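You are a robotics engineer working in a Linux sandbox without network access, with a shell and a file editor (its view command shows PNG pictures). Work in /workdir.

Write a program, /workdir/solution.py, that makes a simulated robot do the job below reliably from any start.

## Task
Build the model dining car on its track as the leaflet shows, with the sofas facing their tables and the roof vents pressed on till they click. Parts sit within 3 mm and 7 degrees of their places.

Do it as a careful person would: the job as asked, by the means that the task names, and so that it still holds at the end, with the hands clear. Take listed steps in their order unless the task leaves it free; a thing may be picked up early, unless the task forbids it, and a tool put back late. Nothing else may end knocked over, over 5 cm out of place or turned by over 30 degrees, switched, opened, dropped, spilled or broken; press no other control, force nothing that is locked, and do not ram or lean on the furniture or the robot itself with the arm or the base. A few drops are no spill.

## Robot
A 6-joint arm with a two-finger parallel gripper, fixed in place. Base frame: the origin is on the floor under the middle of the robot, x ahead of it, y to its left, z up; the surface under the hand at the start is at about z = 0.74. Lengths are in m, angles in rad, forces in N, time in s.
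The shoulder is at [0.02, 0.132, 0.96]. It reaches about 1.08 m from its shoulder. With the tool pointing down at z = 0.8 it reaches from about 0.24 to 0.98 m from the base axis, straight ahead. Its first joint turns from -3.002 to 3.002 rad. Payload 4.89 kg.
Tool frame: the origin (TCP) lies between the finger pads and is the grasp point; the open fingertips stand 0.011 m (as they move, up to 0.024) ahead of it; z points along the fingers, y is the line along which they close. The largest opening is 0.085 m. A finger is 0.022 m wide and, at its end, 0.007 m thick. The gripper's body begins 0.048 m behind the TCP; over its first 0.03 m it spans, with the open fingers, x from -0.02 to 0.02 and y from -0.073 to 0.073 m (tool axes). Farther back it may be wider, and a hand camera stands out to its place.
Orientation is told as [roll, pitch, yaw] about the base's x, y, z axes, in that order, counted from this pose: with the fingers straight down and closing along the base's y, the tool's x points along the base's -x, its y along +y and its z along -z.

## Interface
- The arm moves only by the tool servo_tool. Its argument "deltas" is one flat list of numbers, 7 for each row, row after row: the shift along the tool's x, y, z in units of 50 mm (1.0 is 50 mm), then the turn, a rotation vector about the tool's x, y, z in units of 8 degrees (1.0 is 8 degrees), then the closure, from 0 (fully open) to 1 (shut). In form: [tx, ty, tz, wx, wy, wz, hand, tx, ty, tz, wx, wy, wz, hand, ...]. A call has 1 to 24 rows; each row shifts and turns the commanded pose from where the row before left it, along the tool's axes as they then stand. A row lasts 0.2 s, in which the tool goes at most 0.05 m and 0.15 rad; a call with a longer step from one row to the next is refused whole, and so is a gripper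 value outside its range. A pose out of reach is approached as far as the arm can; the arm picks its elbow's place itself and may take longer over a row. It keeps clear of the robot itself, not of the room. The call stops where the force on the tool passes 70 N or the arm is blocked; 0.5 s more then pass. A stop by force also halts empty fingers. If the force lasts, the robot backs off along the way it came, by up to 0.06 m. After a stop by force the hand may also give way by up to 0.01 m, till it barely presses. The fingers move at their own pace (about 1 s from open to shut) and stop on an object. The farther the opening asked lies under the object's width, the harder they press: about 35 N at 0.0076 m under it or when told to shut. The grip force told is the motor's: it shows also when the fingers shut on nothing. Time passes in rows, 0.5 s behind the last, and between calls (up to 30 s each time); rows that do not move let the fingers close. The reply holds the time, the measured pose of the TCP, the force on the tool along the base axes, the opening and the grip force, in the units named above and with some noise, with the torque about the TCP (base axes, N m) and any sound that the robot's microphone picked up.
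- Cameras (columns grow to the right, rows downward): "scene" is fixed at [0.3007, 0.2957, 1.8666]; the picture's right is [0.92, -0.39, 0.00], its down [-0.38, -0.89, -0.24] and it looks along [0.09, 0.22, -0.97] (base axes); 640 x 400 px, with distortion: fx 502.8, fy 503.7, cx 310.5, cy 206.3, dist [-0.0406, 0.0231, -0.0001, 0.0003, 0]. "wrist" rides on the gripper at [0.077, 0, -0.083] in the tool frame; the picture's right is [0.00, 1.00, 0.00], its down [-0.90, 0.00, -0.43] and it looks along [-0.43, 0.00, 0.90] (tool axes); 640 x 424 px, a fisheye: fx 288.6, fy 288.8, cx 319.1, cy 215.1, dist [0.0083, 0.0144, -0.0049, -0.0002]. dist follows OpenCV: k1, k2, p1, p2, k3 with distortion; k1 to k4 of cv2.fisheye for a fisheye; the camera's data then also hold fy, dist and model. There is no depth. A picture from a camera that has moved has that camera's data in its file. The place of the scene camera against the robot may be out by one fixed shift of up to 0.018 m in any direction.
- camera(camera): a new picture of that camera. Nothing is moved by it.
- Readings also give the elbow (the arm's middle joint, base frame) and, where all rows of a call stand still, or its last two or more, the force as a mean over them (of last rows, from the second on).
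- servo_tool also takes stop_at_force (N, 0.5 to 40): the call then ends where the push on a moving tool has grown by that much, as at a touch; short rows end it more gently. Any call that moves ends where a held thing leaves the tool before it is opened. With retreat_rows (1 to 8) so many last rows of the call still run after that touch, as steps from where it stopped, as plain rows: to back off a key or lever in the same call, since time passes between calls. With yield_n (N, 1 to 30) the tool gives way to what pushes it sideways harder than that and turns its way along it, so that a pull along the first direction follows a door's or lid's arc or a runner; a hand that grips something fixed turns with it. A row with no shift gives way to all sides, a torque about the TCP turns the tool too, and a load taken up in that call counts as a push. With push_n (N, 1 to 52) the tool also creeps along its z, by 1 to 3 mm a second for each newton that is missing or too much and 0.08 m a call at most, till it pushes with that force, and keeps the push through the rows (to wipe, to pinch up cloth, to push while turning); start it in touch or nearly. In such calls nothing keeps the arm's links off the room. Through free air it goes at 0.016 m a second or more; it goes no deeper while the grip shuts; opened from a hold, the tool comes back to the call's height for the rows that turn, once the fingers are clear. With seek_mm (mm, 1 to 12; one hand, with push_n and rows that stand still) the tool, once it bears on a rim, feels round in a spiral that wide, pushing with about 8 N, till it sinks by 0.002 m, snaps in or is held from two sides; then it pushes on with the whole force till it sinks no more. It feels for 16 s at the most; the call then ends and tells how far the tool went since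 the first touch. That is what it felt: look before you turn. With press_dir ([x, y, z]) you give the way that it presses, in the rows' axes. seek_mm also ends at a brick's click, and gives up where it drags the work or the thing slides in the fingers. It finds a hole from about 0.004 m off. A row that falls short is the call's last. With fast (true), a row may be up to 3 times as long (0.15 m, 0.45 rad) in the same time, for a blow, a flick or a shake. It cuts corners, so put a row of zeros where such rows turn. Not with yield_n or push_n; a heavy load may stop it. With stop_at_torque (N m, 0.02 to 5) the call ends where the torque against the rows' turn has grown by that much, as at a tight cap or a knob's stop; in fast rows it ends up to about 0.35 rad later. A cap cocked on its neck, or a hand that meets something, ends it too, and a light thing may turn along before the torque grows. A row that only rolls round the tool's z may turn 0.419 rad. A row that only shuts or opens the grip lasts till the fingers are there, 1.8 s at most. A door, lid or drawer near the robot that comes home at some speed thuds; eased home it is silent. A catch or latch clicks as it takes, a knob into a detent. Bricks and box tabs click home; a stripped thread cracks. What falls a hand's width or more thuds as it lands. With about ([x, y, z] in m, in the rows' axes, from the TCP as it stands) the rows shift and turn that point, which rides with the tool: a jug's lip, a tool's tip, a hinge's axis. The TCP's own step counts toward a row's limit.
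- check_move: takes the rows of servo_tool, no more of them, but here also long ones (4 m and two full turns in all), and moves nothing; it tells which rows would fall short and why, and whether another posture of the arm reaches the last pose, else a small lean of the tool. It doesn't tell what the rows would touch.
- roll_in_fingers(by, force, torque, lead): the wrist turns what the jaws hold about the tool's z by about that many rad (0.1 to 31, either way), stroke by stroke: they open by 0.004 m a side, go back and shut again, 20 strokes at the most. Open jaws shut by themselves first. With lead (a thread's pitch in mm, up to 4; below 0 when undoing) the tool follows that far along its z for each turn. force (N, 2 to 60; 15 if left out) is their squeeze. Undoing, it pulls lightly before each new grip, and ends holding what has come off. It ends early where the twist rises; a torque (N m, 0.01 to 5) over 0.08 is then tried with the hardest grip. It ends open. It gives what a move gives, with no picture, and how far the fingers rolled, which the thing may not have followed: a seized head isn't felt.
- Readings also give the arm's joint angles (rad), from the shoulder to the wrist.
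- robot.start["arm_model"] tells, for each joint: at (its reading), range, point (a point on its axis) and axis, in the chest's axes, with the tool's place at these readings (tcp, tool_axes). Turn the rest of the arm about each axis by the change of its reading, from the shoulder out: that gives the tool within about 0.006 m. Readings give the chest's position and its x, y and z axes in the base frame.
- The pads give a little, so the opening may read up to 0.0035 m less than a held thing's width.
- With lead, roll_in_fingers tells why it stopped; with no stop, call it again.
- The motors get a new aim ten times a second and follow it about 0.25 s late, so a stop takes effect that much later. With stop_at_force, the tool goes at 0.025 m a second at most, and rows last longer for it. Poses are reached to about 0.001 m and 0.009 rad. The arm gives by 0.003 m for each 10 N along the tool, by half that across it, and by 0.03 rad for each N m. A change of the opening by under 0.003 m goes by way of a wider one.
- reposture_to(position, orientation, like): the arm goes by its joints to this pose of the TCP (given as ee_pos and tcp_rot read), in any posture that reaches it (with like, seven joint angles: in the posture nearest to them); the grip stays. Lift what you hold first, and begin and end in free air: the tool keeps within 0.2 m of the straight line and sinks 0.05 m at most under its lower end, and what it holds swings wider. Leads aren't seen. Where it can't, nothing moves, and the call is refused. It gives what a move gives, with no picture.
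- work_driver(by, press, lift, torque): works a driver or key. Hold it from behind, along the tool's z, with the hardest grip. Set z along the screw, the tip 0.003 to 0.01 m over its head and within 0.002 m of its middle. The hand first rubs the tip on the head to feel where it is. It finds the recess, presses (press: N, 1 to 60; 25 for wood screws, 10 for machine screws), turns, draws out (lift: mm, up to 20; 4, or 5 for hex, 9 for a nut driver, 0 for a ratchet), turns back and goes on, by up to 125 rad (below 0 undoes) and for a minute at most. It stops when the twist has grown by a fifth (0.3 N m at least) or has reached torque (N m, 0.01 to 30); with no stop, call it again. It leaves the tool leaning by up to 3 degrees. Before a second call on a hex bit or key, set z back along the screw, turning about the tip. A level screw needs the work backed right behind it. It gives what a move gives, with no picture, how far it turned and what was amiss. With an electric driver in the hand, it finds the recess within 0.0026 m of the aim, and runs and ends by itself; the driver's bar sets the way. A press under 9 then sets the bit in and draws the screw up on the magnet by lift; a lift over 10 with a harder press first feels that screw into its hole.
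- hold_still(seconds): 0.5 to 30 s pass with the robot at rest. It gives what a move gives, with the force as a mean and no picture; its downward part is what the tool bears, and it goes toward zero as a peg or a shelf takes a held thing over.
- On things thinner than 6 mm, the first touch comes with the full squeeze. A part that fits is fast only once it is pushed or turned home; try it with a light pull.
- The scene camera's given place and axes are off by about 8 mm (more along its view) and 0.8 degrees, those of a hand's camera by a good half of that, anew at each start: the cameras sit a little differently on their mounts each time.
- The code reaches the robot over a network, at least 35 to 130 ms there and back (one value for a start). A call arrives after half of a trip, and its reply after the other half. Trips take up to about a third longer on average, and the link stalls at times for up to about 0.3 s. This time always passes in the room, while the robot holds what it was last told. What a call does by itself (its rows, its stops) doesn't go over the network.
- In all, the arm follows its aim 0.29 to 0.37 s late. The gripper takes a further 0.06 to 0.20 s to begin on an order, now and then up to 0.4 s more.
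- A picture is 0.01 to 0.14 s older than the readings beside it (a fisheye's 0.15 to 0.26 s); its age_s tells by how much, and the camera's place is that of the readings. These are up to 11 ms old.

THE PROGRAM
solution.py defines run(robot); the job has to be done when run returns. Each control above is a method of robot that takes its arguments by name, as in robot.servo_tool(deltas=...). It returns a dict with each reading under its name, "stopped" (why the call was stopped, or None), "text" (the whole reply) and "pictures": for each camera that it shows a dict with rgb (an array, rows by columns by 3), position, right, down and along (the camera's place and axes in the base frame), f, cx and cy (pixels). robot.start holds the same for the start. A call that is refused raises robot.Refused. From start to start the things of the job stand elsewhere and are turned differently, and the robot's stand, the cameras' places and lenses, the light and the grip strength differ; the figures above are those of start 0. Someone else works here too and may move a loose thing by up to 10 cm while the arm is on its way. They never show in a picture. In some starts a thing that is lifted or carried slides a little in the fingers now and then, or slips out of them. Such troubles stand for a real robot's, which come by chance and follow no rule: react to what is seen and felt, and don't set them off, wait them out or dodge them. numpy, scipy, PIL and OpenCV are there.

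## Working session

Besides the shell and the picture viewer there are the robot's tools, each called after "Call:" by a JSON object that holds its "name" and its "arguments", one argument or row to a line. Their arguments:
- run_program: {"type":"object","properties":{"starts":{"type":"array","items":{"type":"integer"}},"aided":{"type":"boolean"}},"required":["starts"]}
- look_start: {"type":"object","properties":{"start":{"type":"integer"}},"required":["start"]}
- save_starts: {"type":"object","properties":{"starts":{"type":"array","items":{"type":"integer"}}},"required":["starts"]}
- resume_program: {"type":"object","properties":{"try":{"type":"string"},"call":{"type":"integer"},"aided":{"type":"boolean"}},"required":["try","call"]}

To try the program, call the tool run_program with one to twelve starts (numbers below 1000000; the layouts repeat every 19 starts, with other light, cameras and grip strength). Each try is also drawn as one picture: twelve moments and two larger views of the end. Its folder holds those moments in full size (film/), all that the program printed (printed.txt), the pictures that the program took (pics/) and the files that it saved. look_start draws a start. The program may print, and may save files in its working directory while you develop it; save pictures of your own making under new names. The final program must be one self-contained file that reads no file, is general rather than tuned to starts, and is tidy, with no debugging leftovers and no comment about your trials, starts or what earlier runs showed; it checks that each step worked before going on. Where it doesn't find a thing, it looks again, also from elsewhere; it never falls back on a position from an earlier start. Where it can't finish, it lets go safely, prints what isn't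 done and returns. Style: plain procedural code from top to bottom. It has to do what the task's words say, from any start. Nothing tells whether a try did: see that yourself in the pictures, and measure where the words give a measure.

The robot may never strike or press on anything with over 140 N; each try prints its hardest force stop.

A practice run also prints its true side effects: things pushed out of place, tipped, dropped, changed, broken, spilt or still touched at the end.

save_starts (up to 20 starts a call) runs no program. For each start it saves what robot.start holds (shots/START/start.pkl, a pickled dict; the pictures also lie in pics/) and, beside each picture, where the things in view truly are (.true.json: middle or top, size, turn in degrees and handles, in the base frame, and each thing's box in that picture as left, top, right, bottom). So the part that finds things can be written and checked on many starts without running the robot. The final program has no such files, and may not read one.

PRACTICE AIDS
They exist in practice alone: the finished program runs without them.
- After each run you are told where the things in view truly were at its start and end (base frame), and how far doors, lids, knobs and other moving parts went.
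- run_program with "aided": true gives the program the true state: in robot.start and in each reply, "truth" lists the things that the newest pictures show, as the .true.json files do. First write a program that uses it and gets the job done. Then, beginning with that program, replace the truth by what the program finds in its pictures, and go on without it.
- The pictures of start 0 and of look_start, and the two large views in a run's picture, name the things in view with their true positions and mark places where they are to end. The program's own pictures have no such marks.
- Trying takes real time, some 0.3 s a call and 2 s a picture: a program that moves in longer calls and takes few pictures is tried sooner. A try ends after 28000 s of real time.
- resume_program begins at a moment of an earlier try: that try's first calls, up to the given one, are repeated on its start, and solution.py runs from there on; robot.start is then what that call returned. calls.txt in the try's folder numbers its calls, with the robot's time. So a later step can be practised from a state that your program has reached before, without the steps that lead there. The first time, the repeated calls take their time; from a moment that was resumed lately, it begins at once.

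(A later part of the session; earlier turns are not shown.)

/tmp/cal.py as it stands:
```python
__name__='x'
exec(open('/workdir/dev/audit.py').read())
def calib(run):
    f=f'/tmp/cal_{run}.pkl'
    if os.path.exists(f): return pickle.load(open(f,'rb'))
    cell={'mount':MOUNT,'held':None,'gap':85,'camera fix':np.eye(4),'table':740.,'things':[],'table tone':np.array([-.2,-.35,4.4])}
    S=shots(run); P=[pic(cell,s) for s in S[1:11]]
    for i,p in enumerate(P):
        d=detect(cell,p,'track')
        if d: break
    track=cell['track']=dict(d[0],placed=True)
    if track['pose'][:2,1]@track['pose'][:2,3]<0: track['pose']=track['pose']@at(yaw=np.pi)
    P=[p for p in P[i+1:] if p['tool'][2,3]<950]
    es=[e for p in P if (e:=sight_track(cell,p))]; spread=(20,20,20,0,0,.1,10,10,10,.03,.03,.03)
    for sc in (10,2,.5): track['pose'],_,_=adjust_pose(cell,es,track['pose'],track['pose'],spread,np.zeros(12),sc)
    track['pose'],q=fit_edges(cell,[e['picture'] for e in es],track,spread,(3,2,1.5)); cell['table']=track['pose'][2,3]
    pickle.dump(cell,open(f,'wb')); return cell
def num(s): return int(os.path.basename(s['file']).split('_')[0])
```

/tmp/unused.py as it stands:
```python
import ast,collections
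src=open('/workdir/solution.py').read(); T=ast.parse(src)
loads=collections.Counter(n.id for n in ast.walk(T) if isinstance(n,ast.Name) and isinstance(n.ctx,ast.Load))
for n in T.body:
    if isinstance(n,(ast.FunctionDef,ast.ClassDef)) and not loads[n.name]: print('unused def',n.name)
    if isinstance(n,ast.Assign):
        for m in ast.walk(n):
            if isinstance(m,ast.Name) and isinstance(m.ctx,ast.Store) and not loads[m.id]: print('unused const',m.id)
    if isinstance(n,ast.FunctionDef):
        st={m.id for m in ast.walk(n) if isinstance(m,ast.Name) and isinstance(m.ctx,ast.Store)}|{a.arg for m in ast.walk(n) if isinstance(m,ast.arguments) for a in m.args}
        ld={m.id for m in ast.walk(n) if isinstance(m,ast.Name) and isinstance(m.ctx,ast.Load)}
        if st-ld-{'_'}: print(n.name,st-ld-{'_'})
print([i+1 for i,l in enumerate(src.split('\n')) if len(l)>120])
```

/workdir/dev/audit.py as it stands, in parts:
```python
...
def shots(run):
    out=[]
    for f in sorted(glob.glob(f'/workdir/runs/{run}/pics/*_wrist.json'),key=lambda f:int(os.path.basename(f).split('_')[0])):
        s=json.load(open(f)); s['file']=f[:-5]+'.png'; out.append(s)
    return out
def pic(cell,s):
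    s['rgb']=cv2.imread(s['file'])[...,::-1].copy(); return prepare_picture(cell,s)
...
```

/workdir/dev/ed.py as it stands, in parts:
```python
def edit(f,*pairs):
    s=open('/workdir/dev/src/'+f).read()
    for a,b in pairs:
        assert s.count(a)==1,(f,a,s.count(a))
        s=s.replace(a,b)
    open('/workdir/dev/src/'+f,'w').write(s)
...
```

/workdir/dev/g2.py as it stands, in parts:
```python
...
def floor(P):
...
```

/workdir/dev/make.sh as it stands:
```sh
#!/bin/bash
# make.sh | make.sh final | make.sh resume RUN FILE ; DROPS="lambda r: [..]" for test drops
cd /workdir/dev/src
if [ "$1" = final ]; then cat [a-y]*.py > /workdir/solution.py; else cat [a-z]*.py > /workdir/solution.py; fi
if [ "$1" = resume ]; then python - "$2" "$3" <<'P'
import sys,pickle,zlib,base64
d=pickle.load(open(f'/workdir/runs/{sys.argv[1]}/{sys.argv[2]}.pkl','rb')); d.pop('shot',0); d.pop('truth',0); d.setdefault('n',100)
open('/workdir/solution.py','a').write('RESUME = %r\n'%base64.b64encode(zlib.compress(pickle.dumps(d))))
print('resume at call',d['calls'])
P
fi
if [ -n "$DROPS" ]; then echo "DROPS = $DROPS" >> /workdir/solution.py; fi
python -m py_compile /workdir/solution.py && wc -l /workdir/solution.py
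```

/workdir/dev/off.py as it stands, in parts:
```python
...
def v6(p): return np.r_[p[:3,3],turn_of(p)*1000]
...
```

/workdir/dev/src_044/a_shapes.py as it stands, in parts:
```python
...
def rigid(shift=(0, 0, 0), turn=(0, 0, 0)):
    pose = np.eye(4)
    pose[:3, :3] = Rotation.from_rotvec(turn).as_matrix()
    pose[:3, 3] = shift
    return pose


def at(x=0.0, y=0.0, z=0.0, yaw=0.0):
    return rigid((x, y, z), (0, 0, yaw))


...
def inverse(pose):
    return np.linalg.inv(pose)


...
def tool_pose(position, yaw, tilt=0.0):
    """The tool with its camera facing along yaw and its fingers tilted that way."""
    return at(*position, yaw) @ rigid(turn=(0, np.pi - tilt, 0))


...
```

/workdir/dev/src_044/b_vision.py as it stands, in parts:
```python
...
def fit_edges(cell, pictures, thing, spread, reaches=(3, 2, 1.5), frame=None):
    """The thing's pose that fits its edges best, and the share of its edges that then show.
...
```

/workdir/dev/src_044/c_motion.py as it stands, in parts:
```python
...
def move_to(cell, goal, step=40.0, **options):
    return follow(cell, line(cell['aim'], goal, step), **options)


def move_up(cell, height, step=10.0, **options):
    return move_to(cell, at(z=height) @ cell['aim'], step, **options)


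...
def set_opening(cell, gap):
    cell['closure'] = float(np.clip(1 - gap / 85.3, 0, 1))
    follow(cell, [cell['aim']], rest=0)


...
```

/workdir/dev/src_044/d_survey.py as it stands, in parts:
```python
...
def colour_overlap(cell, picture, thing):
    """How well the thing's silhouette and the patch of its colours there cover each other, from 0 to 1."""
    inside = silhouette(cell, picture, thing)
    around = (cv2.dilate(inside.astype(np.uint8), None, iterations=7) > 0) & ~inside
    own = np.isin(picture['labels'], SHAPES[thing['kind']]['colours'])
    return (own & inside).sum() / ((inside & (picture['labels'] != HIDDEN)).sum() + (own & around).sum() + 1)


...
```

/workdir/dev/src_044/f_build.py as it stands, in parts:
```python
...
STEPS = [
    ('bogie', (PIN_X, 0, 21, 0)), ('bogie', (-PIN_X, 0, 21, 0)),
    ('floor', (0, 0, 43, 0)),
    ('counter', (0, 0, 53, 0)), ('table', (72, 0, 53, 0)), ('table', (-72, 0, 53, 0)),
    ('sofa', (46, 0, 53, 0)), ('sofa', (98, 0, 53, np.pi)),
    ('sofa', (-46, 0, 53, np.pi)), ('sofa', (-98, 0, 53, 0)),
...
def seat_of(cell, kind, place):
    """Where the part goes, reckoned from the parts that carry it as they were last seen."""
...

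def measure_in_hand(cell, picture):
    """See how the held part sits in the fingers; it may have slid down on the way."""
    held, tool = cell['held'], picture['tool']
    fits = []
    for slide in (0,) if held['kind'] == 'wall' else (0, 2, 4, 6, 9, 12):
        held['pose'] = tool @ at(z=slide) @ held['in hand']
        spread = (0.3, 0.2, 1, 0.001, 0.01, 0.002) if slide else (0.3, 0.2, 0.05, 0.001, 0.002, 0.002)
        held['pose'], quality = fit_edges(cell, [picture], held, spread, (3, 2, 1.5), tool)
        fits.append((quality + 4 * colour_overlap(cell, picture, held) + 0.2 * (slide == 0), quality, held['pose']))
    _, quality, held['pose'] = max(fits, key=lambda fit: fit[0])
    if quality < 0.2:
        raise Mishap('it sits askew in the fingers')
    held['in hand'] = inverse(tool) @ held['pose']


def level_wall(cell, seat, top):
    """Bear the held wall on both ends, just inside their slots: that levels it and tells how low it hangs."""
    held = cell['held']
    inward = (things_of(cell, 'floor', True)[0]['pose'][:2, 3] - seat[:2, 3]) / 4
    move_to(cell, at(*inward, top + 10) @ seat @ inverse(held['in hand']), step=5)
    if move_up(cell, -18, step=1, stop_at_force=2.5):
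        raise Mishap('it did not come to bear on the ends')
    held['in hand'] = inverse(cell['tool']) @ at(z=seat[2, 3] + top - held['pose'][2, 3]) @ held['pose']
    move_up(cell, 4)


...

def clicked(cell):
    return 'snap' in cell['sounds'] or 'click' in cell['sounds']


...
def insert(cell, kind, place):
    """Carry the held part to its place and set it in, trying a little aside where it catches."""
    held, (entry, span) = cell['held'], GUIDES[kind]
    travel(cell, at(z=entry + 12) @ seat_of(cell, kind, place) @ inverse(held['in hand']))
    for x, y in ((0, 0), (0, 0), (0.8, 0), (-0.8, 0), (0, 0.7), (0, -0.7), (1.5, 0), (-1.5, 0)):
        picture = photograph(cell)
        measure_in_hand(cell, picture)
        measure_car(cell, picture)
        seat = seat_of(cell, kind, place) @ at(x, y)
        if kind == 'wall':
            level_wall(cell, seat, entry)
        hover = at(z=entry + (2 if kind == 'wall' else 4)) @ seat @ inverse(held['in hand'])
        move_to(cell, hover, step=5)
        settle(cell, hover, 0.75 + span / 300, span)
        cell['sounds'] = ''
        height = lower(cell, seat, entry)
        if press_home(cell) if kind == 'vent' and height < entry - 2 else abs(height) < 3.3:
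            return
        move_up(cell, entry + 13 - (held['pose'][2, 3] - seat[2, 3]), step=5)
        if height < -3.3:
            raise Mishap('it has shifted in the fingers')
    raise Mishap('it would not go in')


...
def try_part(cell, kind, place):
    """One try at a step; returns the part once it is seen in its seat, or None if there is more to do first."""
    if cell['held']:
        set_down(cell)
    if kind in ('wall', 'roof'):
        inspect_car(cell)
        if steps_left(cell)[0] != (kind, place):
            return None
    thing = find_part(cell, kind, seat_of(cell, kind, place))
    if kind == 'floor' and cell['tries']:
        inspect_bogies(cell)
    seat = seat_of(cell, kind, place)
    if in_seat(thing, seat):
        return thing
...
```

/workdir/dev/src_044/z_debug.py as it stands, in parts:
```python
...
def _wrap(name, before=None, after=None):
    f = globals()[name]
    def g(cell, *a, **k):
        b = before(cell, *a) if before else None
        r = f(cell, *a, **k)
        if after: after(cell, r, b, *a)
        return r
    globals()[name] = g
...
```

```bash
cd /workdir; for f in runs/0[2-4]*/log.txt; do awk '/===== step/{k=$6} /lower ->/{if(k=="end" && $NF>1.5) printf "%s ", $NF}' $f; done; echo
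cat > /tmp/e1.py <<'E'
exec(open('/workdir/dev/ed.py').read())
edit('f_build.py',
('''    """See how the held part sits in the fingers; it may have slid down on the way."""
    held, tool = cell['held'], picture['tool']
    fits = []
    for slide in (0,) if held['kind'] == 'wall' else (0, 2, 4, 6, 9, 12):
        held['pose'] = tool @ at(z=slide) @ held['in hand']
        spread = (0.3, 0.2, 1, 0.001, 0.01, 0.002) if slide else (0.3, 0.2, 0.05, 0.001, 0.002, 0.002)
        held['pose'], quality = fit_edges(cell, [picture], held, spread, (3, 2, 1.5), tool)
        fits.append((quality + 4 * colour_overlap(cell, picture, held) + 0.2 * (slide == 0), quality, held['pose']))
''','''    """See how the held part sits in the fingers; it may have slid down on the way, and an end may have swung."""
    held, tool = cell['held'], picture['tool']
    slides = (0,) if held['kind'] == 'wall' else (0, 2, 4, 6, 9, 12)
    swings, play = ((0, 0.06, -0.06), 2) if held['kind'] == 'end' else ((0,), 1)
    fits = []
    for slide, swing in product(slides, swings):
        held['pose'], steady = tool @ rigid((0, 0, slide), (0, swing, 0)) @ held['in hand'], slide == swing == 0
        spread = (0.3, 0.2, 0.05, 0.001, 0.002, 0.002) if steady else (0.3 * play, 0.2, 1, 0.001, 0.01 * play, 0.002)
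        held['pose'], quality = fit_edges(cell, [picture], held, spread, (3, 2, 1.5), tool)
        fits.append((quality + 4 * colour_overlap(cell, picture, held) + 0.2 * steady, quality, held['pose']))
'''),
('''def clicked(cell):''','''def slide_home(cell, seat):
    """Let an end that binds on its rod slide down it, and square it there: drawn back, it could lift the floor."""
    grip = cell['held']['grip']
    set_opening(cell, grip['width'] + 9)
    if move_to(cell, at(z=3) @ seat @ grip['tool'], step=3, stop_at_force=3):
        set_opening(cell, 0)


def clicked(cell):'''),
('''            return
        move_up(cell, entry + 13 -''','''            return
        if kind == 'end' and 0 < height < entry - 14:
            slide_home(cell, seat_of(cell, kind, place))
            return
        move_up(cell, entry + 13 -'''),
('''    if kind in ('wall', 'roof'):
        inspect_car''','''    if kind in ('wall', 'roof') or kind == 'end' and cell['tries']:
        inspect_car'''))
E
python /tmp/e1.py
cat > /tmp/m3.py <<'E'
exec(open('/tmp/cal.py').read())
new=measure_in_hand
src=open('/workdir/dev/src_044/f_build.py').read(); exec(src[src.index('def measure_in_hand'):src.index('def level_wall')]); old=measure_in_hand
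run='045_start1027'; cell=calib(run); T=cell['track']['pose']
S={num(s):s for s in shots(run)}
for f in (old,new):
  b=inverse(tool_pose((0,0,49.9),np.pi)); end=dict(kind='end',placed=False); end['in hand']=b; cell['held']=end; print(b[0,0])
  for n in (333,340,347,352,364,376,383):
    cell['gap']=57; p=pic(cell,S[n]); end['pose']=p['tool']@end['in hand']
    cell['things']=[cell['track'],end]+[dict(kind=k,pose=T@at(*q),placed=True) for k,q in STEPS[2:10]]
    t0=time.time()
    try: f(cell,p)
    except Mishap as e: print(e)
    print(n,v6(end['in hand']@inverse(b)),'foot',end['in hand'][:3,3],'q %.2f'%fit_edges(cell,[p],end,(.01,.01,.01,0,0,0),(1.5,))[1],'%.1fs'%(time.time()-t0))
E
sed -i 's/\[::4\]/[::3]/' /tmp/m2.py
export OMP_NUM_THREADS=1; (timeout 100 python /tmp/m2.py 0 > /tmp/o0 & (python /tmp/m3.py; timeout 100 python /tmp/m2.py 1 > /tmp/o1); wait); sort /tmp/o0 /tmp/o1 | sed 's/  */ /g; s/free.*TRUE/TRUE/' | cut -c1-120
```

```text
72.07 71.87 71.97 71.94 71.87 28.98 71.99 71.87 72.47 72.08 71.96 71.77 72.87 72.73 71.75 17.86 72.06 72.08 71.97 66.18 16.36 67.09 71.76 
1.0
333 [ 0.16 -0.18  6.71  0.15 24.71  0.04] foot [ 1.4  -0.19 56.59] q 0.64 0.2s
340 [ 0.16 -0.19  6.7   0.2  25.76 -0.08] foot [ 1.45 -0.2  56.59] q 0.64 0.2s
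347 [ 0.16 -0.19  6.7   0.24 26.74 -0.09] foot [ 1.49 -0.21 56.58] q 0.64 0.2s
352 [ 0.12 -0.2   6.7   0.26 27.69 -0.1 ] foot [ 1.51 -0.21 56.58] q 0.65 0.2s
364 [-0.6  -0.18  6.68  0.25 26.97 -0.01] foot [ 0.74 -0.19 56.56] q 0.35 0.2s
376 [-0.67 -0.17  6.69  0.21 26.85  0.12] foot [ 0.67 -0.18 56.57] q 0.34 0.2s
383 [-0.68 -0.14  6.69  0.17 26.76  0.23] foot [ 0.66 -0.15 56.57] q 0.34 0.2s
1.0
333 [-0.72 -0.16  7.12  0.28 57.   -0.1 ] foot [ 2.13 -0.18 56.94] q 0.80 0.5s
340 [-0.73 -0.16  7.13  0.43 57.22 -0.21] foot [ 2.13 -0.18 56.95] q 0.79 0.5s
347 [-0.74 -0.16  7.14  0.57 57.49 -0.21] foot [ 2.13 -0.19 56.96] q 0.79 0.5s
352 [-0.77 -0.16  7.15  0.68 57.67 -0.21] foot [ 2.11 -0.19 56.97] q 0.79 0.5s
364 [ -1.    -0.11   7.86   0.6  -39.94  -0.04] foot [-2.99 -0.14 57.72] q 0.56 0.5s
376 [  0.11  -0.13   7.43   0.67 -96.98   0.18] foot [-4.73 -0.16 57.1 ] q 0.80 0.5s
383 [  0.14  -0.11   7.42   0.76 -97.32   0.36] foot [-4.71 -0.15 57.09] q 0.81 0.5s
 +1 031_start55 84 cur [-0.2 0. -1.6] TRUE d [0.86 0.44 0.82] tilt 0 ['0.28']
 +1 034_start87 80 cur [ 0.3 0. -0.4] TRUE d [-1.11 -1.09 -0.05] tilt 0 ['0.07']
 +1 036_start96 77 cur [-0.1 0. -1.4] TRUE d [0.14 0.39 0.07] tilt 0 ['0.08']
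 +1 036_start98 75 cur [-0.1 0. -0.4] TRUE d [1.39 0.21 0.38] tilt 0 ['-0.00']
 +1 040_start117 66 cur [ 0.1 0. -1.5] TRUE d [ 0.41 -1.12 0.39] tilt 0 ['0.15']
 +1 040_start134 74 cur [ 0.3 0. -0.2] TRUE d [-0.65 -0.36 -0.49] tilt 0 ['-0.05']
 +1 042_start144 104 cur [ 0.4 0. -1.2] TRUE d [-0.11 0.23 0.54] tilt 0 ['-0.03']
 +1 042_start147 114 cur [ 0.2 0. -0.5] TRUE d [-0. -0.12 1.11] tilt 0 ['0.30']
 +1 043_start163 83 cur [ 0. 0. -1.3] TRUE d [-0.64 0.51 0.81] tilt 0 ['-0.13']
 +1 043_start166 70 cur [0. 0. 0.1] TRUE d [ 0.07 -0.08 -0.38] tilt 0 ['-0.00']
 -1 031_start53 86 cur [-0.2 -0. 0.4] TRUE d [-0.68 1.1 0.79] tilt 0 ['0.10']
 -1 031_start58 70 cur [-0.3 -0. -1. ] TRUE d [0.71 0.14 1.37] tilt 0 ['-0.10']
 -1 031_start60 66 cur [ 0.1 0. -1.7] TRUE d [-0.17 -1.02 -0.24] tilt 0 ['0.06']
 -1 031_start62 79 cur [-0.1 0. -1.7] TRUE d [0.5 0.2 0.6] tilt 0 ['0.28']
 -1 031_start71 71 cur [ 0.2 0. -1.7] TRUE d [-0.5 0.09 0.38] tilt 0 ['-0.23']
 -1 032_start72 77 cur [ 0.1 0. -0.7] TRUE d [-0.46 -0.86 0.74] tilt 0 ['0.18']
 -1 032_start75 107 cur [ 0.2 0. -1. ] TRUE d [0.09 0.77 0.58] tilt 0 ['-0.32']
 -1 032_start79 94 cur [-0.4 0. -0.9] TRUE d [ 0.06 0.41 -0.31] tilt 0 ['-0.11']
 -1 032_start82 82 cur [-0. 0. -2.4] TRUE d [ 0.72 -0.31 -0.48] tilt 0 ['-0.23']
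 -1 032_start83 87 cur [ 0.1 0. -2.3] TRUE d [0.55 0.06 0.18] tilt 0 ['-0.02']
 -1 034_start86 77 cur [-0.2 0. -1.8] TRUE d [0.33 0.14 0.81] tilt 0 ['-0.02']
 -1 036_start101 60 cur [-0.1 0. -1.5] TRUE d [ 0.64 -0.08 0.18] tilt 0 ['0.18']
 -1 036_start102 72 cur [-0.1 0. -0.2] TRUE d [0.3 0.54 0.29] tilt 1 ['0.18']
 -1 036_start105 67 cur [ 0.2 0. -1.6] TRUE d [0.41 0.57 0.51] tilt 0 ['72.08', '0.16']
 -1 036_start85 69 cur [-0.2 0. -1.9] TRUE d [ 0.69 -0.37 0.28] tilt 0 ['-0.13']
 -1 036_start99 60 cur [-0.5 0. -2.7] TRUE d [-0.86 -0.57 0.56] tilt 0 ['-0.03']
 -1 039_start105 71 cur [0.1 0. 1.2] TRUE d [0.99 0.08 0.27] tilt 0 ['0.10']
 -1 039_start107 115 cur [-0.1 0. -2.4] TRUE d [0.45 0.91 0.27] tilt 0 ['0.25']
 -1 039_start109 91 cur [ 0.3 0. -0.8] TRUE d [0.38 0.14 0.79] tilt 0 ['0.06']
 -1 039_start111 84 cur [-0.4 -0. -0.4] TRUE d [ 0.5 -0.11 0.21] tilt 0 ['0.10']
 -1 039_start113 85 cur [-0.4 0. -0.8] TRUE d [-0.23 -0.14 0.41] tilt 0 ['0.18']
 -1 039_start115 70 cur [ 0.1 0. -0.8] TRUE d [-0.6 -0.48 1.24] tilt 0 ['0.18']
 -1 039_start116 114 cur [-0.2 0. -2.6] TRUE d [-0.84 -0.45 -0.01] tilt 0 ['-0.02']
 -1 040_start119 82 cur [-0.3 0. -1.9] TRUE d [ 0.6 -0.55 0.57] tilt 0 ['-0.13']
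 -1 040_start121 95 cur [-0.1 0. -0.8] TRUE d [-0.74 -0.25 0.94] tilt 0 ['0.18']
 -1 040_start131 95 cur [ 0.5 0. -0.8] TRUE d [0.79 0.04 0.76] tilt 0 ['-0.09']
 -1 041_start120 105 cur [ 0.2 0. -0.9] TRUE d [ 1.25 -0.33 -0.11] tilt 0 ['0.07']
 -1 041_start129 111 cur [ 0.1 0. -0.2] TRUE d [-0.78 -0.65 1.11] tilt 1 ['0.39']
 -1 041_start135 81 cur [-0.2 0. -2.5] TRUE d [0.04 0.49 0.62] tilt 0 ['0.37']
 -1 041_start137 84 cur [ 0. 0. -1.4] TRUE d [0.13 0.29 0.15] tilt 0 ['-0.13']
 -1 041_start138 92 cur [ 0.5 0. -0.3] TRUE d [-0.15 -0.82 0.33] tilt 0 ['-0.02']
 -1 041_start140 80 cur [-0.2 0. -1.6] TRUE d [-0.06 0.33 0.94] tilt 0 ['-0.03']
 -1 041_start141 86 cur [ 0. 0. -1.9] TRUE d [-0.79 -0.26 0.52] tilt 0 ['-0.14']
 -1 041_start143 81 cur [0.5 0. 0.4] TRUE d [-0.95 -0.24 0.4 ] tilt 0 ['-0.13']
 -1 042_start146 68 cur [-0.1 0. -1.1] TRUE d [-0.12 -0.48 -0.37] tilt 0 ['-0.02']
 -1 042_start149 86 cur [-0.4 -0. -0.7] TRUE d [0.19 0.11 0.34] tilt 0 ['-0.07']
 -1 042_start150 72 cur [-0.3 -0. 0.1] TRUE d [ 1.01 -0.95 0.37] tilt 0 ['0.10']
 -1 042_start152 92 cur [-0.1 0. 0.5] TRUE d [ 0.27 -0.09 0.57] tilt 0 ['0.38']
 -1 042_start153 84 cur [-0.1 0. -3.7] TRUE d [-0.16 -1.19 0.75] tilt 0 ['-0.11']
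 -1 042_start157 97 cur [0.2 0. 1.5] TRUE d [ 0.29 -0.51 0.87] tilt 1 ['0.47']
 -1 043_start147 77 cur [ 0.2 0. -1.6] TRUE d [ 0.35 -0.36 0.84] tilt 0 ['0.19']
 -1 043_start151 78 cur [-0. 0. -1.8] TRUE d [-0.12 -0.84 0.65] tilt 0 ['-0.03']
 -1 043_start159 110 cur [ 0.1 0. -1.2] TRUE d [ 1.5 -0.39 0.46] tilt 0 ['0.26']
 -1 043_start161 75 cur [-0.4 0. -3.1] TRUE d [ 0.93 -0.59 0.53] tilt 0 ['-0.04']
 -1 043_start165 54 cur [ 0.3 0. -0.5] TRUE d [-0.38 0.02 0.12] tilt 0 ['-0.13']
 -1 044_start160 77 cur [-0.3 0. -2.6] TRUE d [ 0.96 -0.1 0.12] tilt 0 ['-0.02']
 -1 044_start161 77 cur [-0.1 0. -2.9] TRUE d [ 0.47 -0.08 0.82] tilt 0 ['-0.03']
 -1 044_start167 75 cur [-0.3 0. -1.7] TRUE d [ 0.27 -0.11 -0.13] tilt 0 ['67.09', '-0.22']
 -1 044_start168 101 cur [ 0.1 0. -3.1] TRUE d [ 0.71 0.74 -0.2 ] tilt 0 ['-0.13']
 -1 044_start170 76 cur [ 0.1 0. -1.2] TRUE d [-0.36 -0.83 0.15] tilt 0 ['-0.22']
 -1 044_start171 66 cur [-0.2 0. -1.6] TRUE d [ 1.11 -0.25 0.62] tilt 0 ['0.19']
SLID -1 031_start56 98 cur [ 0.6 5.5 -42.6] TRUE d [ 0.6 -0.02 -0.5 ] tilt 2 ['-0.68']
SLID -1 036_start104 80 cur [ 0.3 4.2 -33.8] TRUE d [-0.34 -0.48 0.32] tilt 2 ['-0.30']
SLID -1 039_start112 99 cur [ 0.5 4.5 -38.5] TRUE d [-0.2 -0.66 -0.4 ] tilt 2 ['-0.42']
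SLID -1 040_start117 81 cur [ 0.6 10.1 -53.3] TRUE d [ 1.03 -0.78 0.09] tilt 3 ['-0.44']
SLID -1 040_start131 99 cur [ 0.5 2.6 -21.3] TRUE d [-0.72 -0.09 -0.05] tilt 1 ['72.73', '71.75', '17.86', '72.06', '72.
SLID -1 042_start157 77 cur [ 0.5 4.7 -43.8] TRUE d [ 0.92 0.43 -0.36] tilt 2 ['-0.88']
SLID -1 043_start162 70 cur [ 0.7 6. -43.8] TRUE d [ 0.21 -0.84 0.15] tilt 3 ['-0.77']
```

```bash
cd /workdir; unset DROPS; dev/make.sh; cat >> solution.py <<'E'

# dev test: a short build, with a false tilt of the ends so that they bind on their rods
STEPS = [STEPS[i] for i in (0, 1, 2, 7, 10, 11)]
def _false_tilt(c, r, b, p):
    t = c['held']
    if t['kind'] == 'end' and not t.get('faked'):
        t['faked'] = True; a = _D['rng'].choice([-1, 1]) * _D['rng'].uniform(0.045, 0.1); LOG('TEST false tilt', a)
        t['in hand'] = t['in hand'] @ rigid(turn=(0, a, 0))
_wrap('measure_in_hand', None, _false_tilt)
_wrap('slide_home', lambda c, s: _D.update(all=True) or LOG('SLIDE HOME'), lambda c, *a: _D.update(all=False))
E
python -c "import solution"; rm -f log.txt
```

```text
2116 /workdir/solution.py
```

Call:
{"name": "run_program", "arguments": {
  "starts": [1027,173,174,175],
  "aided": true
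}}

```text
start 1027: the program ran to its end; ended at 336 s after 175 calls; force stops 0; side effects: none; picture: runs/046_start1027/film.png
truly, at the start (base frame, m): bogie middle [0.503, 0.559, 0.755], turned 48.0 degrees; bogie middle [0.481, -0.216, 0.755], turned 72.0 degrees; carriage floor middle [0.466, 0.073, 0.781], turned -85.0 degrees; model sofa middle [0.508, 0.472, 0.754], turned -134.0 degrees; model sofa middle [0.577, 0.459, 0.754], turned 107.0 degrees; model sofa middle [0.691, -0.256, 0.754], turned 168.0 degrees; model sofa middle [0.551, -0.28, 0.754], turned -44.0 degrees; model table middle [0.523, 0.281, 0.75], turned -135.0 degrees; model table middle [0.453, 0.358, 0.75], turned 13.0 degrees; model counter middle [0.548, 0.408, 0.759], turned 175.0 degrees; carriage end middle [0.613, -0.408, 0.765], turned -69.0 degrees; carriage end middle [0.584, -0.2, 0.765], turned -60.0 degrees; window wall middle [0.727, 0.423, 0.771], turned -95.0 degrees; window wall middle [0.777, 0.418, 0.771], turned -95.0 degrees; carriage roof middle [0.754, 0.05, 0.748], turned -95.0 degrees; roof vent middle [0.613, -0.264, 0.747], turned -11.0 degrees
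truly, at the end (base frame, m): bogie middle [0.615, 0.213, 0.776], turned -90.0 degrees; carriage floor middle [0.615, 0.101, 0.824], turned -90.0 degrees; model sofa middle [0.508, 0.472, 0.754], turned -134.0 degrees; model sofa middle [0.577, 0.459, 0.754], turned 107.0 degrees; model sofa middle [0.615, 0.003, 0.807], turned -90.0 degrees; model sofa middle [0.551, -0.28, 0.754], turned -44.0 degrees; model table middle [0.523, 0.281, 0.75], turned -135.0 degrees; model table middle [0.453, 0.358, 0.75], turned 13.0 degrees; model counter middle [0.548, 0.408, 0.759], turned 175.0 degrees; carriage end middle [0.615, 0.241, 0.818], turned 90.0 degrees; carriage end middle [0.615, -0.038, 0.818], turned -90.0 degrees; window wall middle [0.727, 0.423, 0.771], turned -95.0 degrees; window wall middle [0.777, 0.418, 0.771], turned -95.0 degrees; carriage roof middle [0.754, 0.05, 0.748], turned -95.0 degrees; roof vent middle [0.613, -0.264, 0.747], turned -11.0 degrees; roof vent middle [0.524, -0.357, 0.747], turned -152.0 degrees
The dining car is built.

start 173: the program ran to its end; ended at 358 s after 173 calls; force stops 0; side effects: none; picture: runs/046_start173/film.png
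truly, at the start (base frame, m): bogie middle [0.165, 0.49, 0.755], turned -39.0 degrees; bogie middle [0.614, 0.292, 0.755], turned 72.0 degrees; carriage floor middle [0.324, 0.359, 0.781], turned -45.0 degrees; model sofa middle [0.269, 0.597, 0.754], turned -166.0 degrees; model sofa middle [0.124, 0.817, 0.754], turned -69.0 degrees; model sofa middle [0.672, -0.03, 0.754], turned -12.0 degrees; model sofa middle [0.602, 0.145, 0.754], turned 23.0 degrees; model table middle [0.484, 0.705, 0.75], turned -96.0 degrees; model table middle [0.074, 0.574, 0.75], turned -9.0 degrees; model counter middle [0.181, 0.566, 0.759], turned -176.0 degrees; carriage end middle [0.672, 0.225, 0.765], turned 52.0 degrees; carriage end middle [0.49, 0.163, 0.765], turned 73.0 degrees; window wall middle [0.277, 0.721, 0.771], turned -43.0 degrees; window wall middle [0.311, 0.758, 0.771], turned -43.0 degrees; carriage roof middle [0.525, 0.527, 0.748], turned -33.0 degrees; roof vent middle [0.643, 0.377, 0.747], turned 78.0 degrees
truly, at the end (base frame, m): carriage floor middle [0.434, 0.436, 0.824], turned -45.0 degrees; model sofa middle [0.269, 0.597, 0.754], turned -166.0 degrees; model sofa middle [0.124, 0.817, 0.754], turned -69.0 degrees; model sofa middle [0.672, -0.03, 0.754], turned -12.0 degrees; model sofa middle [0.503, 0.367, 0.807], turned -45.0 degrees; model table middle [0.484, 0.705, 0.75], turned -96.0 degrees; model table middle [0.074, 0.574, 0.75], turned -9.0 degrees; model counter middle [0.181, 0.566, 0.759], turned -176.0 degrees; carriage end middle [0.532, 0.337, 0.818], turned -46.0 degrees; carriage end middle [0.336, 0.535, 0.818], turned 134.0 degrees; window wall middle [0.277, 0.721, 0.771], turned -43.0 degrees; window wall middle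 [0.311, 0.758, 0.771], turned -43.0 degrees; carriage roof middle [0.525, 0.527, 0.748], turned -33.0 degrees; roof vent middle [0.643, 0.377, 0.747], turned 78.0 degrees; roof vent middle [0.689, 0.36, 0.747], turned 88.0 degrees; track plinth middle [0.435, 0.435, 0.756], turned -45.0 degrees
The floor: it slipped out of the fingers.
The dining car is built.

start 174: the program ran to its end; ended at 481 s after 231 calls; force stops 0; side effects: none; picture: runs/046_start174/film.png
truly, at the start (base frame, m): bogie middle [0.603, 0.471, 0.755], turned 18.0 degrees; bogie middle [0.523, -0.096, 0.755], turned -34.0 degrees; carriage floor middle [0.555, 0.14, 0.781], turned -96.0 degrees; model sofa middle [0.494, 0.484, 0.754], turned -31.0 degrees; model sofa middle [0.658, 0.629, 0.754], turned -92.0 degrees; model sofa middle [0.537, -0.304, 0.754], turned 85.0 degrees; model sofa middle [0.495, -0.23, 0.754], turned -104.0 degrees; model table middle [0.704, 0.411, 0.75], turned -143.0 degrees; model table middle [0.505, 0.614, 0.75], turned 87.0 degrees; model counter middle [0.576, 0.622, 0.759], turned -84.0 degrees; carriage end middle [0.554, -0.2, 0.765], turned -17.0 degrees; carriage end middle [0.711, -0.142, 0.765], turned 7.0 degrees; window wall middle [0.788, 0.433, 0.771], turned -90.0 degrees; window wall middle [0.838, 0.433, 0.771], turned -90.0 degrees; carriage roof middle [0.759, 0.091, 0.748], turned -89.0 degrees; roof vent middle [0.666, -0.243, 0.747], turned 128.0 degrees
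truly, at the end (base frame, m): carriage floor middle [0.665, 0.151, 0.824], turned -90.0 degrees; model sofa middle [0.494, 0.484, 0.754], turned -31.0 degrees; model sofa middle [0.658, 0.629, 0.754], turned -92.0 degrees; model sofa middle [0.537, -0.304, 0.754], turned 85.0 degrees; model sofa middle [0.665, 0.053, 0.807], turned -90.0 degrees; model table middle [0.704, 0.411, 0.75], turned -143.0 degrees; model table middle [0.505, 0.614, 0.75], turned 87.0 degrees; model counter middle [0.576, 0.622, 0.759], turned -84.0 degrees; carriage end middle [0.666, 0.29, 0.818], turned 90.0 degrees; carriage end middle [0.666, 0.012, 0.818], turned -90.0 degrees; window wall middle [0.788, 0.433, 0.771], turned -90.0 degrees; window wall middle [0.838, 0.433, 0.771], turned -90.0 degrees; carriage roof middle [0.759, 0.091, 0.748], turned -89.0 degrees; roof vent middle [0.666, -0.243, 0.747], turned 128.0 degrees; roof vent middle [0.792, -0.125, 0.747], turned -77.0 degrees; track plinth middle [0.665, 0.15, 0.756], turned -90.0 degrees
The floor: it slipped out of the fingers.
The floor: it slipped out of the fingers.
The dining car is built.

start 175: the program ran to its end; ended at 531 s after 233 calls; force stops 0; side effects: none; picture: runs/046_start175/film.png
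truly, at the start (base frame, m): bogie middle [0.144, 0.542, 0.755], turned -69.0 degrees; bogie middle [0.592, 0.321, 0.755], turned 78.0 degrees; carriage floor middle [0.299, 0.504, 0.781], turned -44.0 degrees; model sofa middle [0.245, 0.713, 0.754], turned 80.0 degrees; model sofa middle [0.071, 0.779, 0.754], turned -179.0 degrees; model sofa middle [0.864, 0.358, 0.754], turned 123.0 degrees; model sofa middle [0.775, 0.151, 0.754], turned 14.0 degrees; model table middle [0.104, 0.703, 0.75], turned -83.0 degrees; model table middle [0.253, 0.436, 0.75], turned 49.0 degrees; model counter middle [0.187, 0.679, 0.759], turned -160.0 degrees; carriage end middle [0.755, 0.374, 0.765], turned 91.0 degrees; carriage end middle [0.624, 0.166, 0.765], turned 79.0 degrees; window wall middle [0.289, 0.803, 0.771], turned -42.0 degrees; window wall middle [0.322, 0.84, 0.771], turned -42.0 degrees; carriage roof middle [0.57, 0.552, 0.748], turned -31.0 degrees; roof vent middle [0.441, 0.25, 0.747], turned -61.0 degrees
truly, at the end (base frame, m): carriage floor middle [0.436, 0.505, 0.824], turned -45.0 degrees; model sofa middle [0.245, 0.713, 0.754], turned 80.0 degrees; model sofa middle [0.071, 0.779, 0.754], turned -179.0 degrees; model sofa middle [0.506, 0.437, 0.807], turned -45.0 degrees; model sofa middle [0.775, 0.151, 0.754], turned 14.0 degrees; model table middle [0.104, 0.703, 0.75], turned -83.0 degrees; model table middle [0.253, 0.436, 0.75], turned 49.0 degrees; model counter middle [0.187, 0.679, 0.759], turned -160.0 degrees; carriage end middle [0.536, 0.407, 0.818], turned -44.0 degrees; carriage end middle [0.337, 0.603, 0.818], turned 135.0 degrees; window wall middle [0.289, 0.803, 0.771], turned -42.0 degrees; window wall middle [0.322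, 0.84, 0.771], turned -42.0 degrees; carriage roof middle [0.57, 0.552, 0.748], turned -31.0 degrees; roof vent middle [0.441, 0.25, 0.747], turned -61.0 degrees; roof vent middle [0.572, 0.208, 0.747], turned 73.0 degrees; track plinth middle [0.435, 0.506, 0.756], turned -45.0 degrees
The end: it slipped out of the fingers.
The end: it slipped out of the fingers.
The dining car is built.
```

```bash
cd /workdir; cp dev/solution_045.py solution.py; for d in runs/046_start*; do echo $d; awk '/===== step 4/,/fix/' $d/log.txt | grep -E "TEST|lower ->|SLIDE|  at |CHECK|MISHAP|SOUND|STOPPED|UNDONE|in hand" | cut -c1-170; done
```

```text
runs/046_start1027
[131 248s] in hand p032 [ 0.2   0.23  0.04 -0.09 -1.18 -0.32] gap 57.9  TRUE d [-0.39  0.35 -0.22] tilt 0
[131 248s] TEST false tilt -0.05457875907178661
[139 264s] lower -> 45.73
[139 264s] SLIDE HOME
[140 266s]   at [615.82 -34.71 887.6  -89.82] [-270.   -3.] F [-0.13 -0.15 -0.07] gap 67.5 True
[141 270s]   at [615.62 -37.61 846.1  -89.82] [-270.   -0.] F [0.02 0.08 0.09] gap 67.5 True
[142 272s]   at [615.72 -37.61 846.3  -90.22] [90. -0.] F [-0.13  0.24  0.1 ] gap 58.2 True
[145 275s] CHECK p033 end True vs seat [ 0.48 -0.44 -4.99] TRUE d [0.5 0.9 0.1] yaw -90.0 tilt 0
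[160 307s] in hand p036 [ 0.15  0.    0.03 -0.   -1.36  0.29] gap 58.0  TRUE d [-0.46 -0.28  0.12] tilt 0
[160 307s] TEST false tilt -0.061890438630739716
[168 323s] lower -> 49.13
[168 323s] SLIDE HOME
[169 324s]   at [615.32 236.29 890.8  -89.82] [-270.    3.] F [ 0.01 -0.13 -0.4 ] gap 67.1 True
[170 328s]   at [615.52 237.19 844.9  -89.82] [-270.    0.] F [ 0.03  0.22 -0.21] gap 67.1 True
[171 330s]   at [615.42 237.19 845.1  -89.82] [-270.    0.] F [0.03 0.02 0.08] gap 58.1 True
[174 334s] CHECK p037 end True vs seat [0.35 0.08 5.1 ] TRUE d [-0.1  1.1  0.1] yaw 90.0 tilt 0
runs/046_start173
[126 263s] in hand p036 [  0.78   0.35   5.57   0.01 -42.89  -0.09] gap 57.9 SLID TRUE d [0.65 0.35 0.7 ] tilt 2
[126 263s] TEST false tilt -0.07344304486394272
[138 285s] lower -> 53.40
[138 285s] SLIDE HOME
[139 286s]   at [528.13 342.54 901.5  -45.18] [-225.   -7.] F [-0.07  0.05 -0.38] gap 67.2 True
[140 292s]   at [531.43 339.24 847.   -45.7 ] [-226.    0.] F [ 0.35 -0.25 -0.15] gap 67.2 True
[141 294s]   at [531.43 339.24 847.1  -45.7 ] [-226.   -0.] F [0.13 0.09 0.05] gap 58.0 True
[144 297s] CHECK p037 end True vs seat [ 0.03 -0.05 -4.02] TRUE d [ 0.8 -0.5 -0.5] yaw -46.0 tilt 0
[157 326s] in hand p040 [ 0.09  0.31  0.03  0.37 -1.9  -1.11] gap 58.1  TRUE d [-0.34 -0.92  0.02] tilt 0
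[157 326s] TEST false tilt 0.05259975796318521
[166 344s] lower -> 45.89
[166 344s] SLIDE HOME
[167 346s]   at [337.23 535.44 889.6  134.62] [-45.   3.] F [ 0.13 -0.05 -0.16] gap 67.1 True
[168 350s]   at [337.73 534.64 845.8  134.62] [-45.  -0.] F [ 0.13 -0.02  0.02] gap 67.1 True
[169 352s]   at [337.63 534.54 846.   134.62] [-45.  -0.] F [ 0.03 -0.29  0.07] gap 58.3 True
[172 356s] CHECK p041 end True vs seat [ 0.04  0.36 -6.76] TRUE d [-0.4 -1.  -0.5] yaw 134.0 tilt 0
runs/046_start174
[186 392s] in hand p051 [-0.23 -0.06  0.04  0.08 -2.02  0.01] gap 58.0  TRUE d [0.54 0.45 0.56] tilt 0
[186 392s] TEST false tilt -0.07721073302629315
[193 405s] lower -> 53.91
[193 405s] SLIDE HOME
[194 407s]   at [664.87  15.77 896.9   89.7 ] [-90.   4.] F [-0.12  0.03  0.14] gap 67.0 True
[195 411s]   at [664.97  12.07 847.3   90.1 ] [-90.   0.] F [ 0.02 -0.08 -0.12] gap 67.0 True
[196 413s]   at [665.07  12.07 847.6   90.1 ] [-90.  -0.] F [-0.02 -0.13  0.07] gap 58.1 True
[199 417s] CHECK p052 end True vs seat [-0.02 -0.45  5.07] TRUE d [ 1.1  0.7 -0.5] yaw -90.0 tilt 0
[213 448s] in hand p055 [-0.2   0.21  0.03  0.18 -1.57 -1.14] gap 58.0  TRUE d [0.42 0.49 1.16] tilt 0
[213 448s] TEST false tilt 0.0895901705148677
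[224 468s] lower -> 57.70
[224 468s] SLIDE HOME
[225 469s]   at [665.07 292.57 901.    89.93] [-90.   5.] F [ 0.17 -0.01 -0.14] gap 67.1 True
[226 474s]   at [664.27 287.57 846.7   89.53] [-90.  -0.] F [ 0.09 -0.11  0.02] gap 67.1 True
[227 476s]   at [664.27 287.57 847.    89.47] [-91.  -0.] F [0.03 0.09 0.06] gap 58.0 True
[230 479s] CHECK p056 end True vs seat [ 0.05  0.06 -1.26] TRUE d [ 1.2 -0.  -0.5] yaw 90.0 tilt 0
runs/046_start175
[116 248s] STOPPED stopped in row 19: the held thing left the tool; the commanded pose is now the measured one [0.6, -0.5, 0.0]
[116 248s] MISHAP end it slipped out of the fingers (next t06) tool [633.47 456.97 848.8  -89.19] line ['insert', 'insert', 'travel', 'g', 'g', 'follow', 'note_reading', 
[140 315s] STOPPED stopped in row 16: the force on the tool changed by as much as was asked; the commanded pose now lies on the row's line, as far along as the tool got [
[165 381s] in hand p041 [ 0.06  0.36  0.03 -0.21 -1.31 -0.16] gap 58.0  TRUE d [-1.16  0.14  0.49] tilt 0
[165 381s] TEST false tilt 0.09687993735328772
[178 404s] lower -> 57.73
[178 404s] SLIDE HOME
[179 405s]   at [537.57 405.57 901.4  -44.67] [-225.    6.] F [-0.01  0.01 -0.31] gap 67.1 True
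[180 410s]   at [533.57 409.97 847.   -45.01] [-225.   -0.] F [0.2  0.18 0.11] gap 67.1 True
[181 412s]   at [533.67 409.97 847.2  -45.01] [-225.   -0.] F [-0.18 -0.16  1.79] gap 57.8 True
[184 416s] CHECK p042 end True vs seat [-0.07 -0.43  1.66] TRUE d [-0.  -0.3 -0.5] yaw -45.0 tilt 0
[195 439s] STOPPED stopped in row 9: the held thing left the tool; the commanded pose is now the measured one [-0.3, 0.0, 0.5]
[195 439s] MISHAP end it slipped out of the fingers (next t09) tool [558.07 230.87 846.4   89.13] line ['insert', 'insert', 'travel', 'g', 'g', 'follow', 'note_reading', 
[218 500s] in hand p051 [-0.08  0.35  0.02  0.27 -0.9  -0.45] gap 58.2  TRUE d [ 0.28 -0.32  0.59] tilt 0
[218 500s] TEST false tilt -0.07814436810505013
[226 517s] lower -> 54.12
[226 517s] SLIDE HOME
[227 518s]   at [340.37 598.87 896.7  135.37] [-45.  -4.] F [-0.12  0.46  0.1 ] gap 67.2 True
[228 523s]   at [338.97 601.37 846.4  135.42] [-45.  -0.] F [ 0.07  0.11 -0.16] gap 67.2 True
[229 525s]   at [338.87 601.27 846.7  135.42] [-45.  -0.] F [-0.09 -0.18  0.05] gap 58.5 True
[232 529s] CHECK p052 end True vs seat [ 0.05  0.37 -8.78] TRUE d [-0.  -0.3 -0.5] yaw 135.0 tilt 0
```

```bash
cd /workdir; unset DROPS; dev/make.sh final; python /tmp/unused.py; grep -n "debug\|DROPS\|truth\|open(\|LOG(" solution.py | head; python -c "import solution"; cp solution.py dev/solution_047.py; cp -r dev/src dev/src_047; diff dev/solution_045.py solution.py
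```

```text
1968 /workdir/solution.py
unused def run
[]
1754c1754
<     """See how the held part sits in the fingers; it may have slid down on the way."""
---
>     """See how the held part sits in the fingers; it may have slid down on the way, and an end may have swung."""
1755a1756,1757
>     slides = (0,) if held['kind'] == 'wall' else (0, 2, 4, 6, 9, 12)
>     swings, play = ((0, 0.06, -0.06), 2) if held['kind'] == 'end' else ((0,), 1)
1757,1759c1759,1761
<     for slide in (0,) if held['kind'] == 'wall' else (0, 2, 4, 6, 9, 12):
<         held['pose'] = tool @ at(z=slide) @ held['in hand']
<         spread = (0.3, 0.2, 1, 0.001, 0.01, 0.002) if slide else (0.3, 0.2, 0.05, 0.001, 0.002, 0.002)
---
>     for slide, swing in product(slides, swings):
>         held['pose'], steady = tool @ rigid((0, 0, slide), (0, swing, 0)) @ held['in hand'], slide == swing == 0
>         spread = (0.3, 0.2, 0.05, 0.001, 0.002, 0.002) if steady else (0.3 * play, 0.2, 1, 0.001, 0.01 * play, 0.002)
1761c1763
<         fits.append((quality + 4 * colour_overlap(cell, picture, held) + 0.2 * (slide == 0), quality, held['pose']))
---
>         fits.append((quality + 4 * colour_overlap(cell, picture, held) + 0.2 * steady, quality, held['pose']))
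1799a1802,1809
> def slide_home(cell, seat):
>     """Let an end that binds on its rod slide down it, and square it there: drawn back, it could lift the floor."""
>     grip = cell['held']['grip']
>     set_opening(cell, grip['width'] + 9)
>     if move_to(cell, at(z=3) @ seat @ grip['tool'], step=3, stop_at_force=3):
>         set_opening(cell, 0)
> 
> 
1830a1841,1843
>         if kind == 'end' and 0 < height < entry - 14:
>             slide_home(cell, seat_of(cell, kind, place))
>             return
1855c1868
<     if kind in ('wall', 'roof'):
---
>     if kind in ('wall', 'roof') or kind == 'end' and cell['tries']:
```

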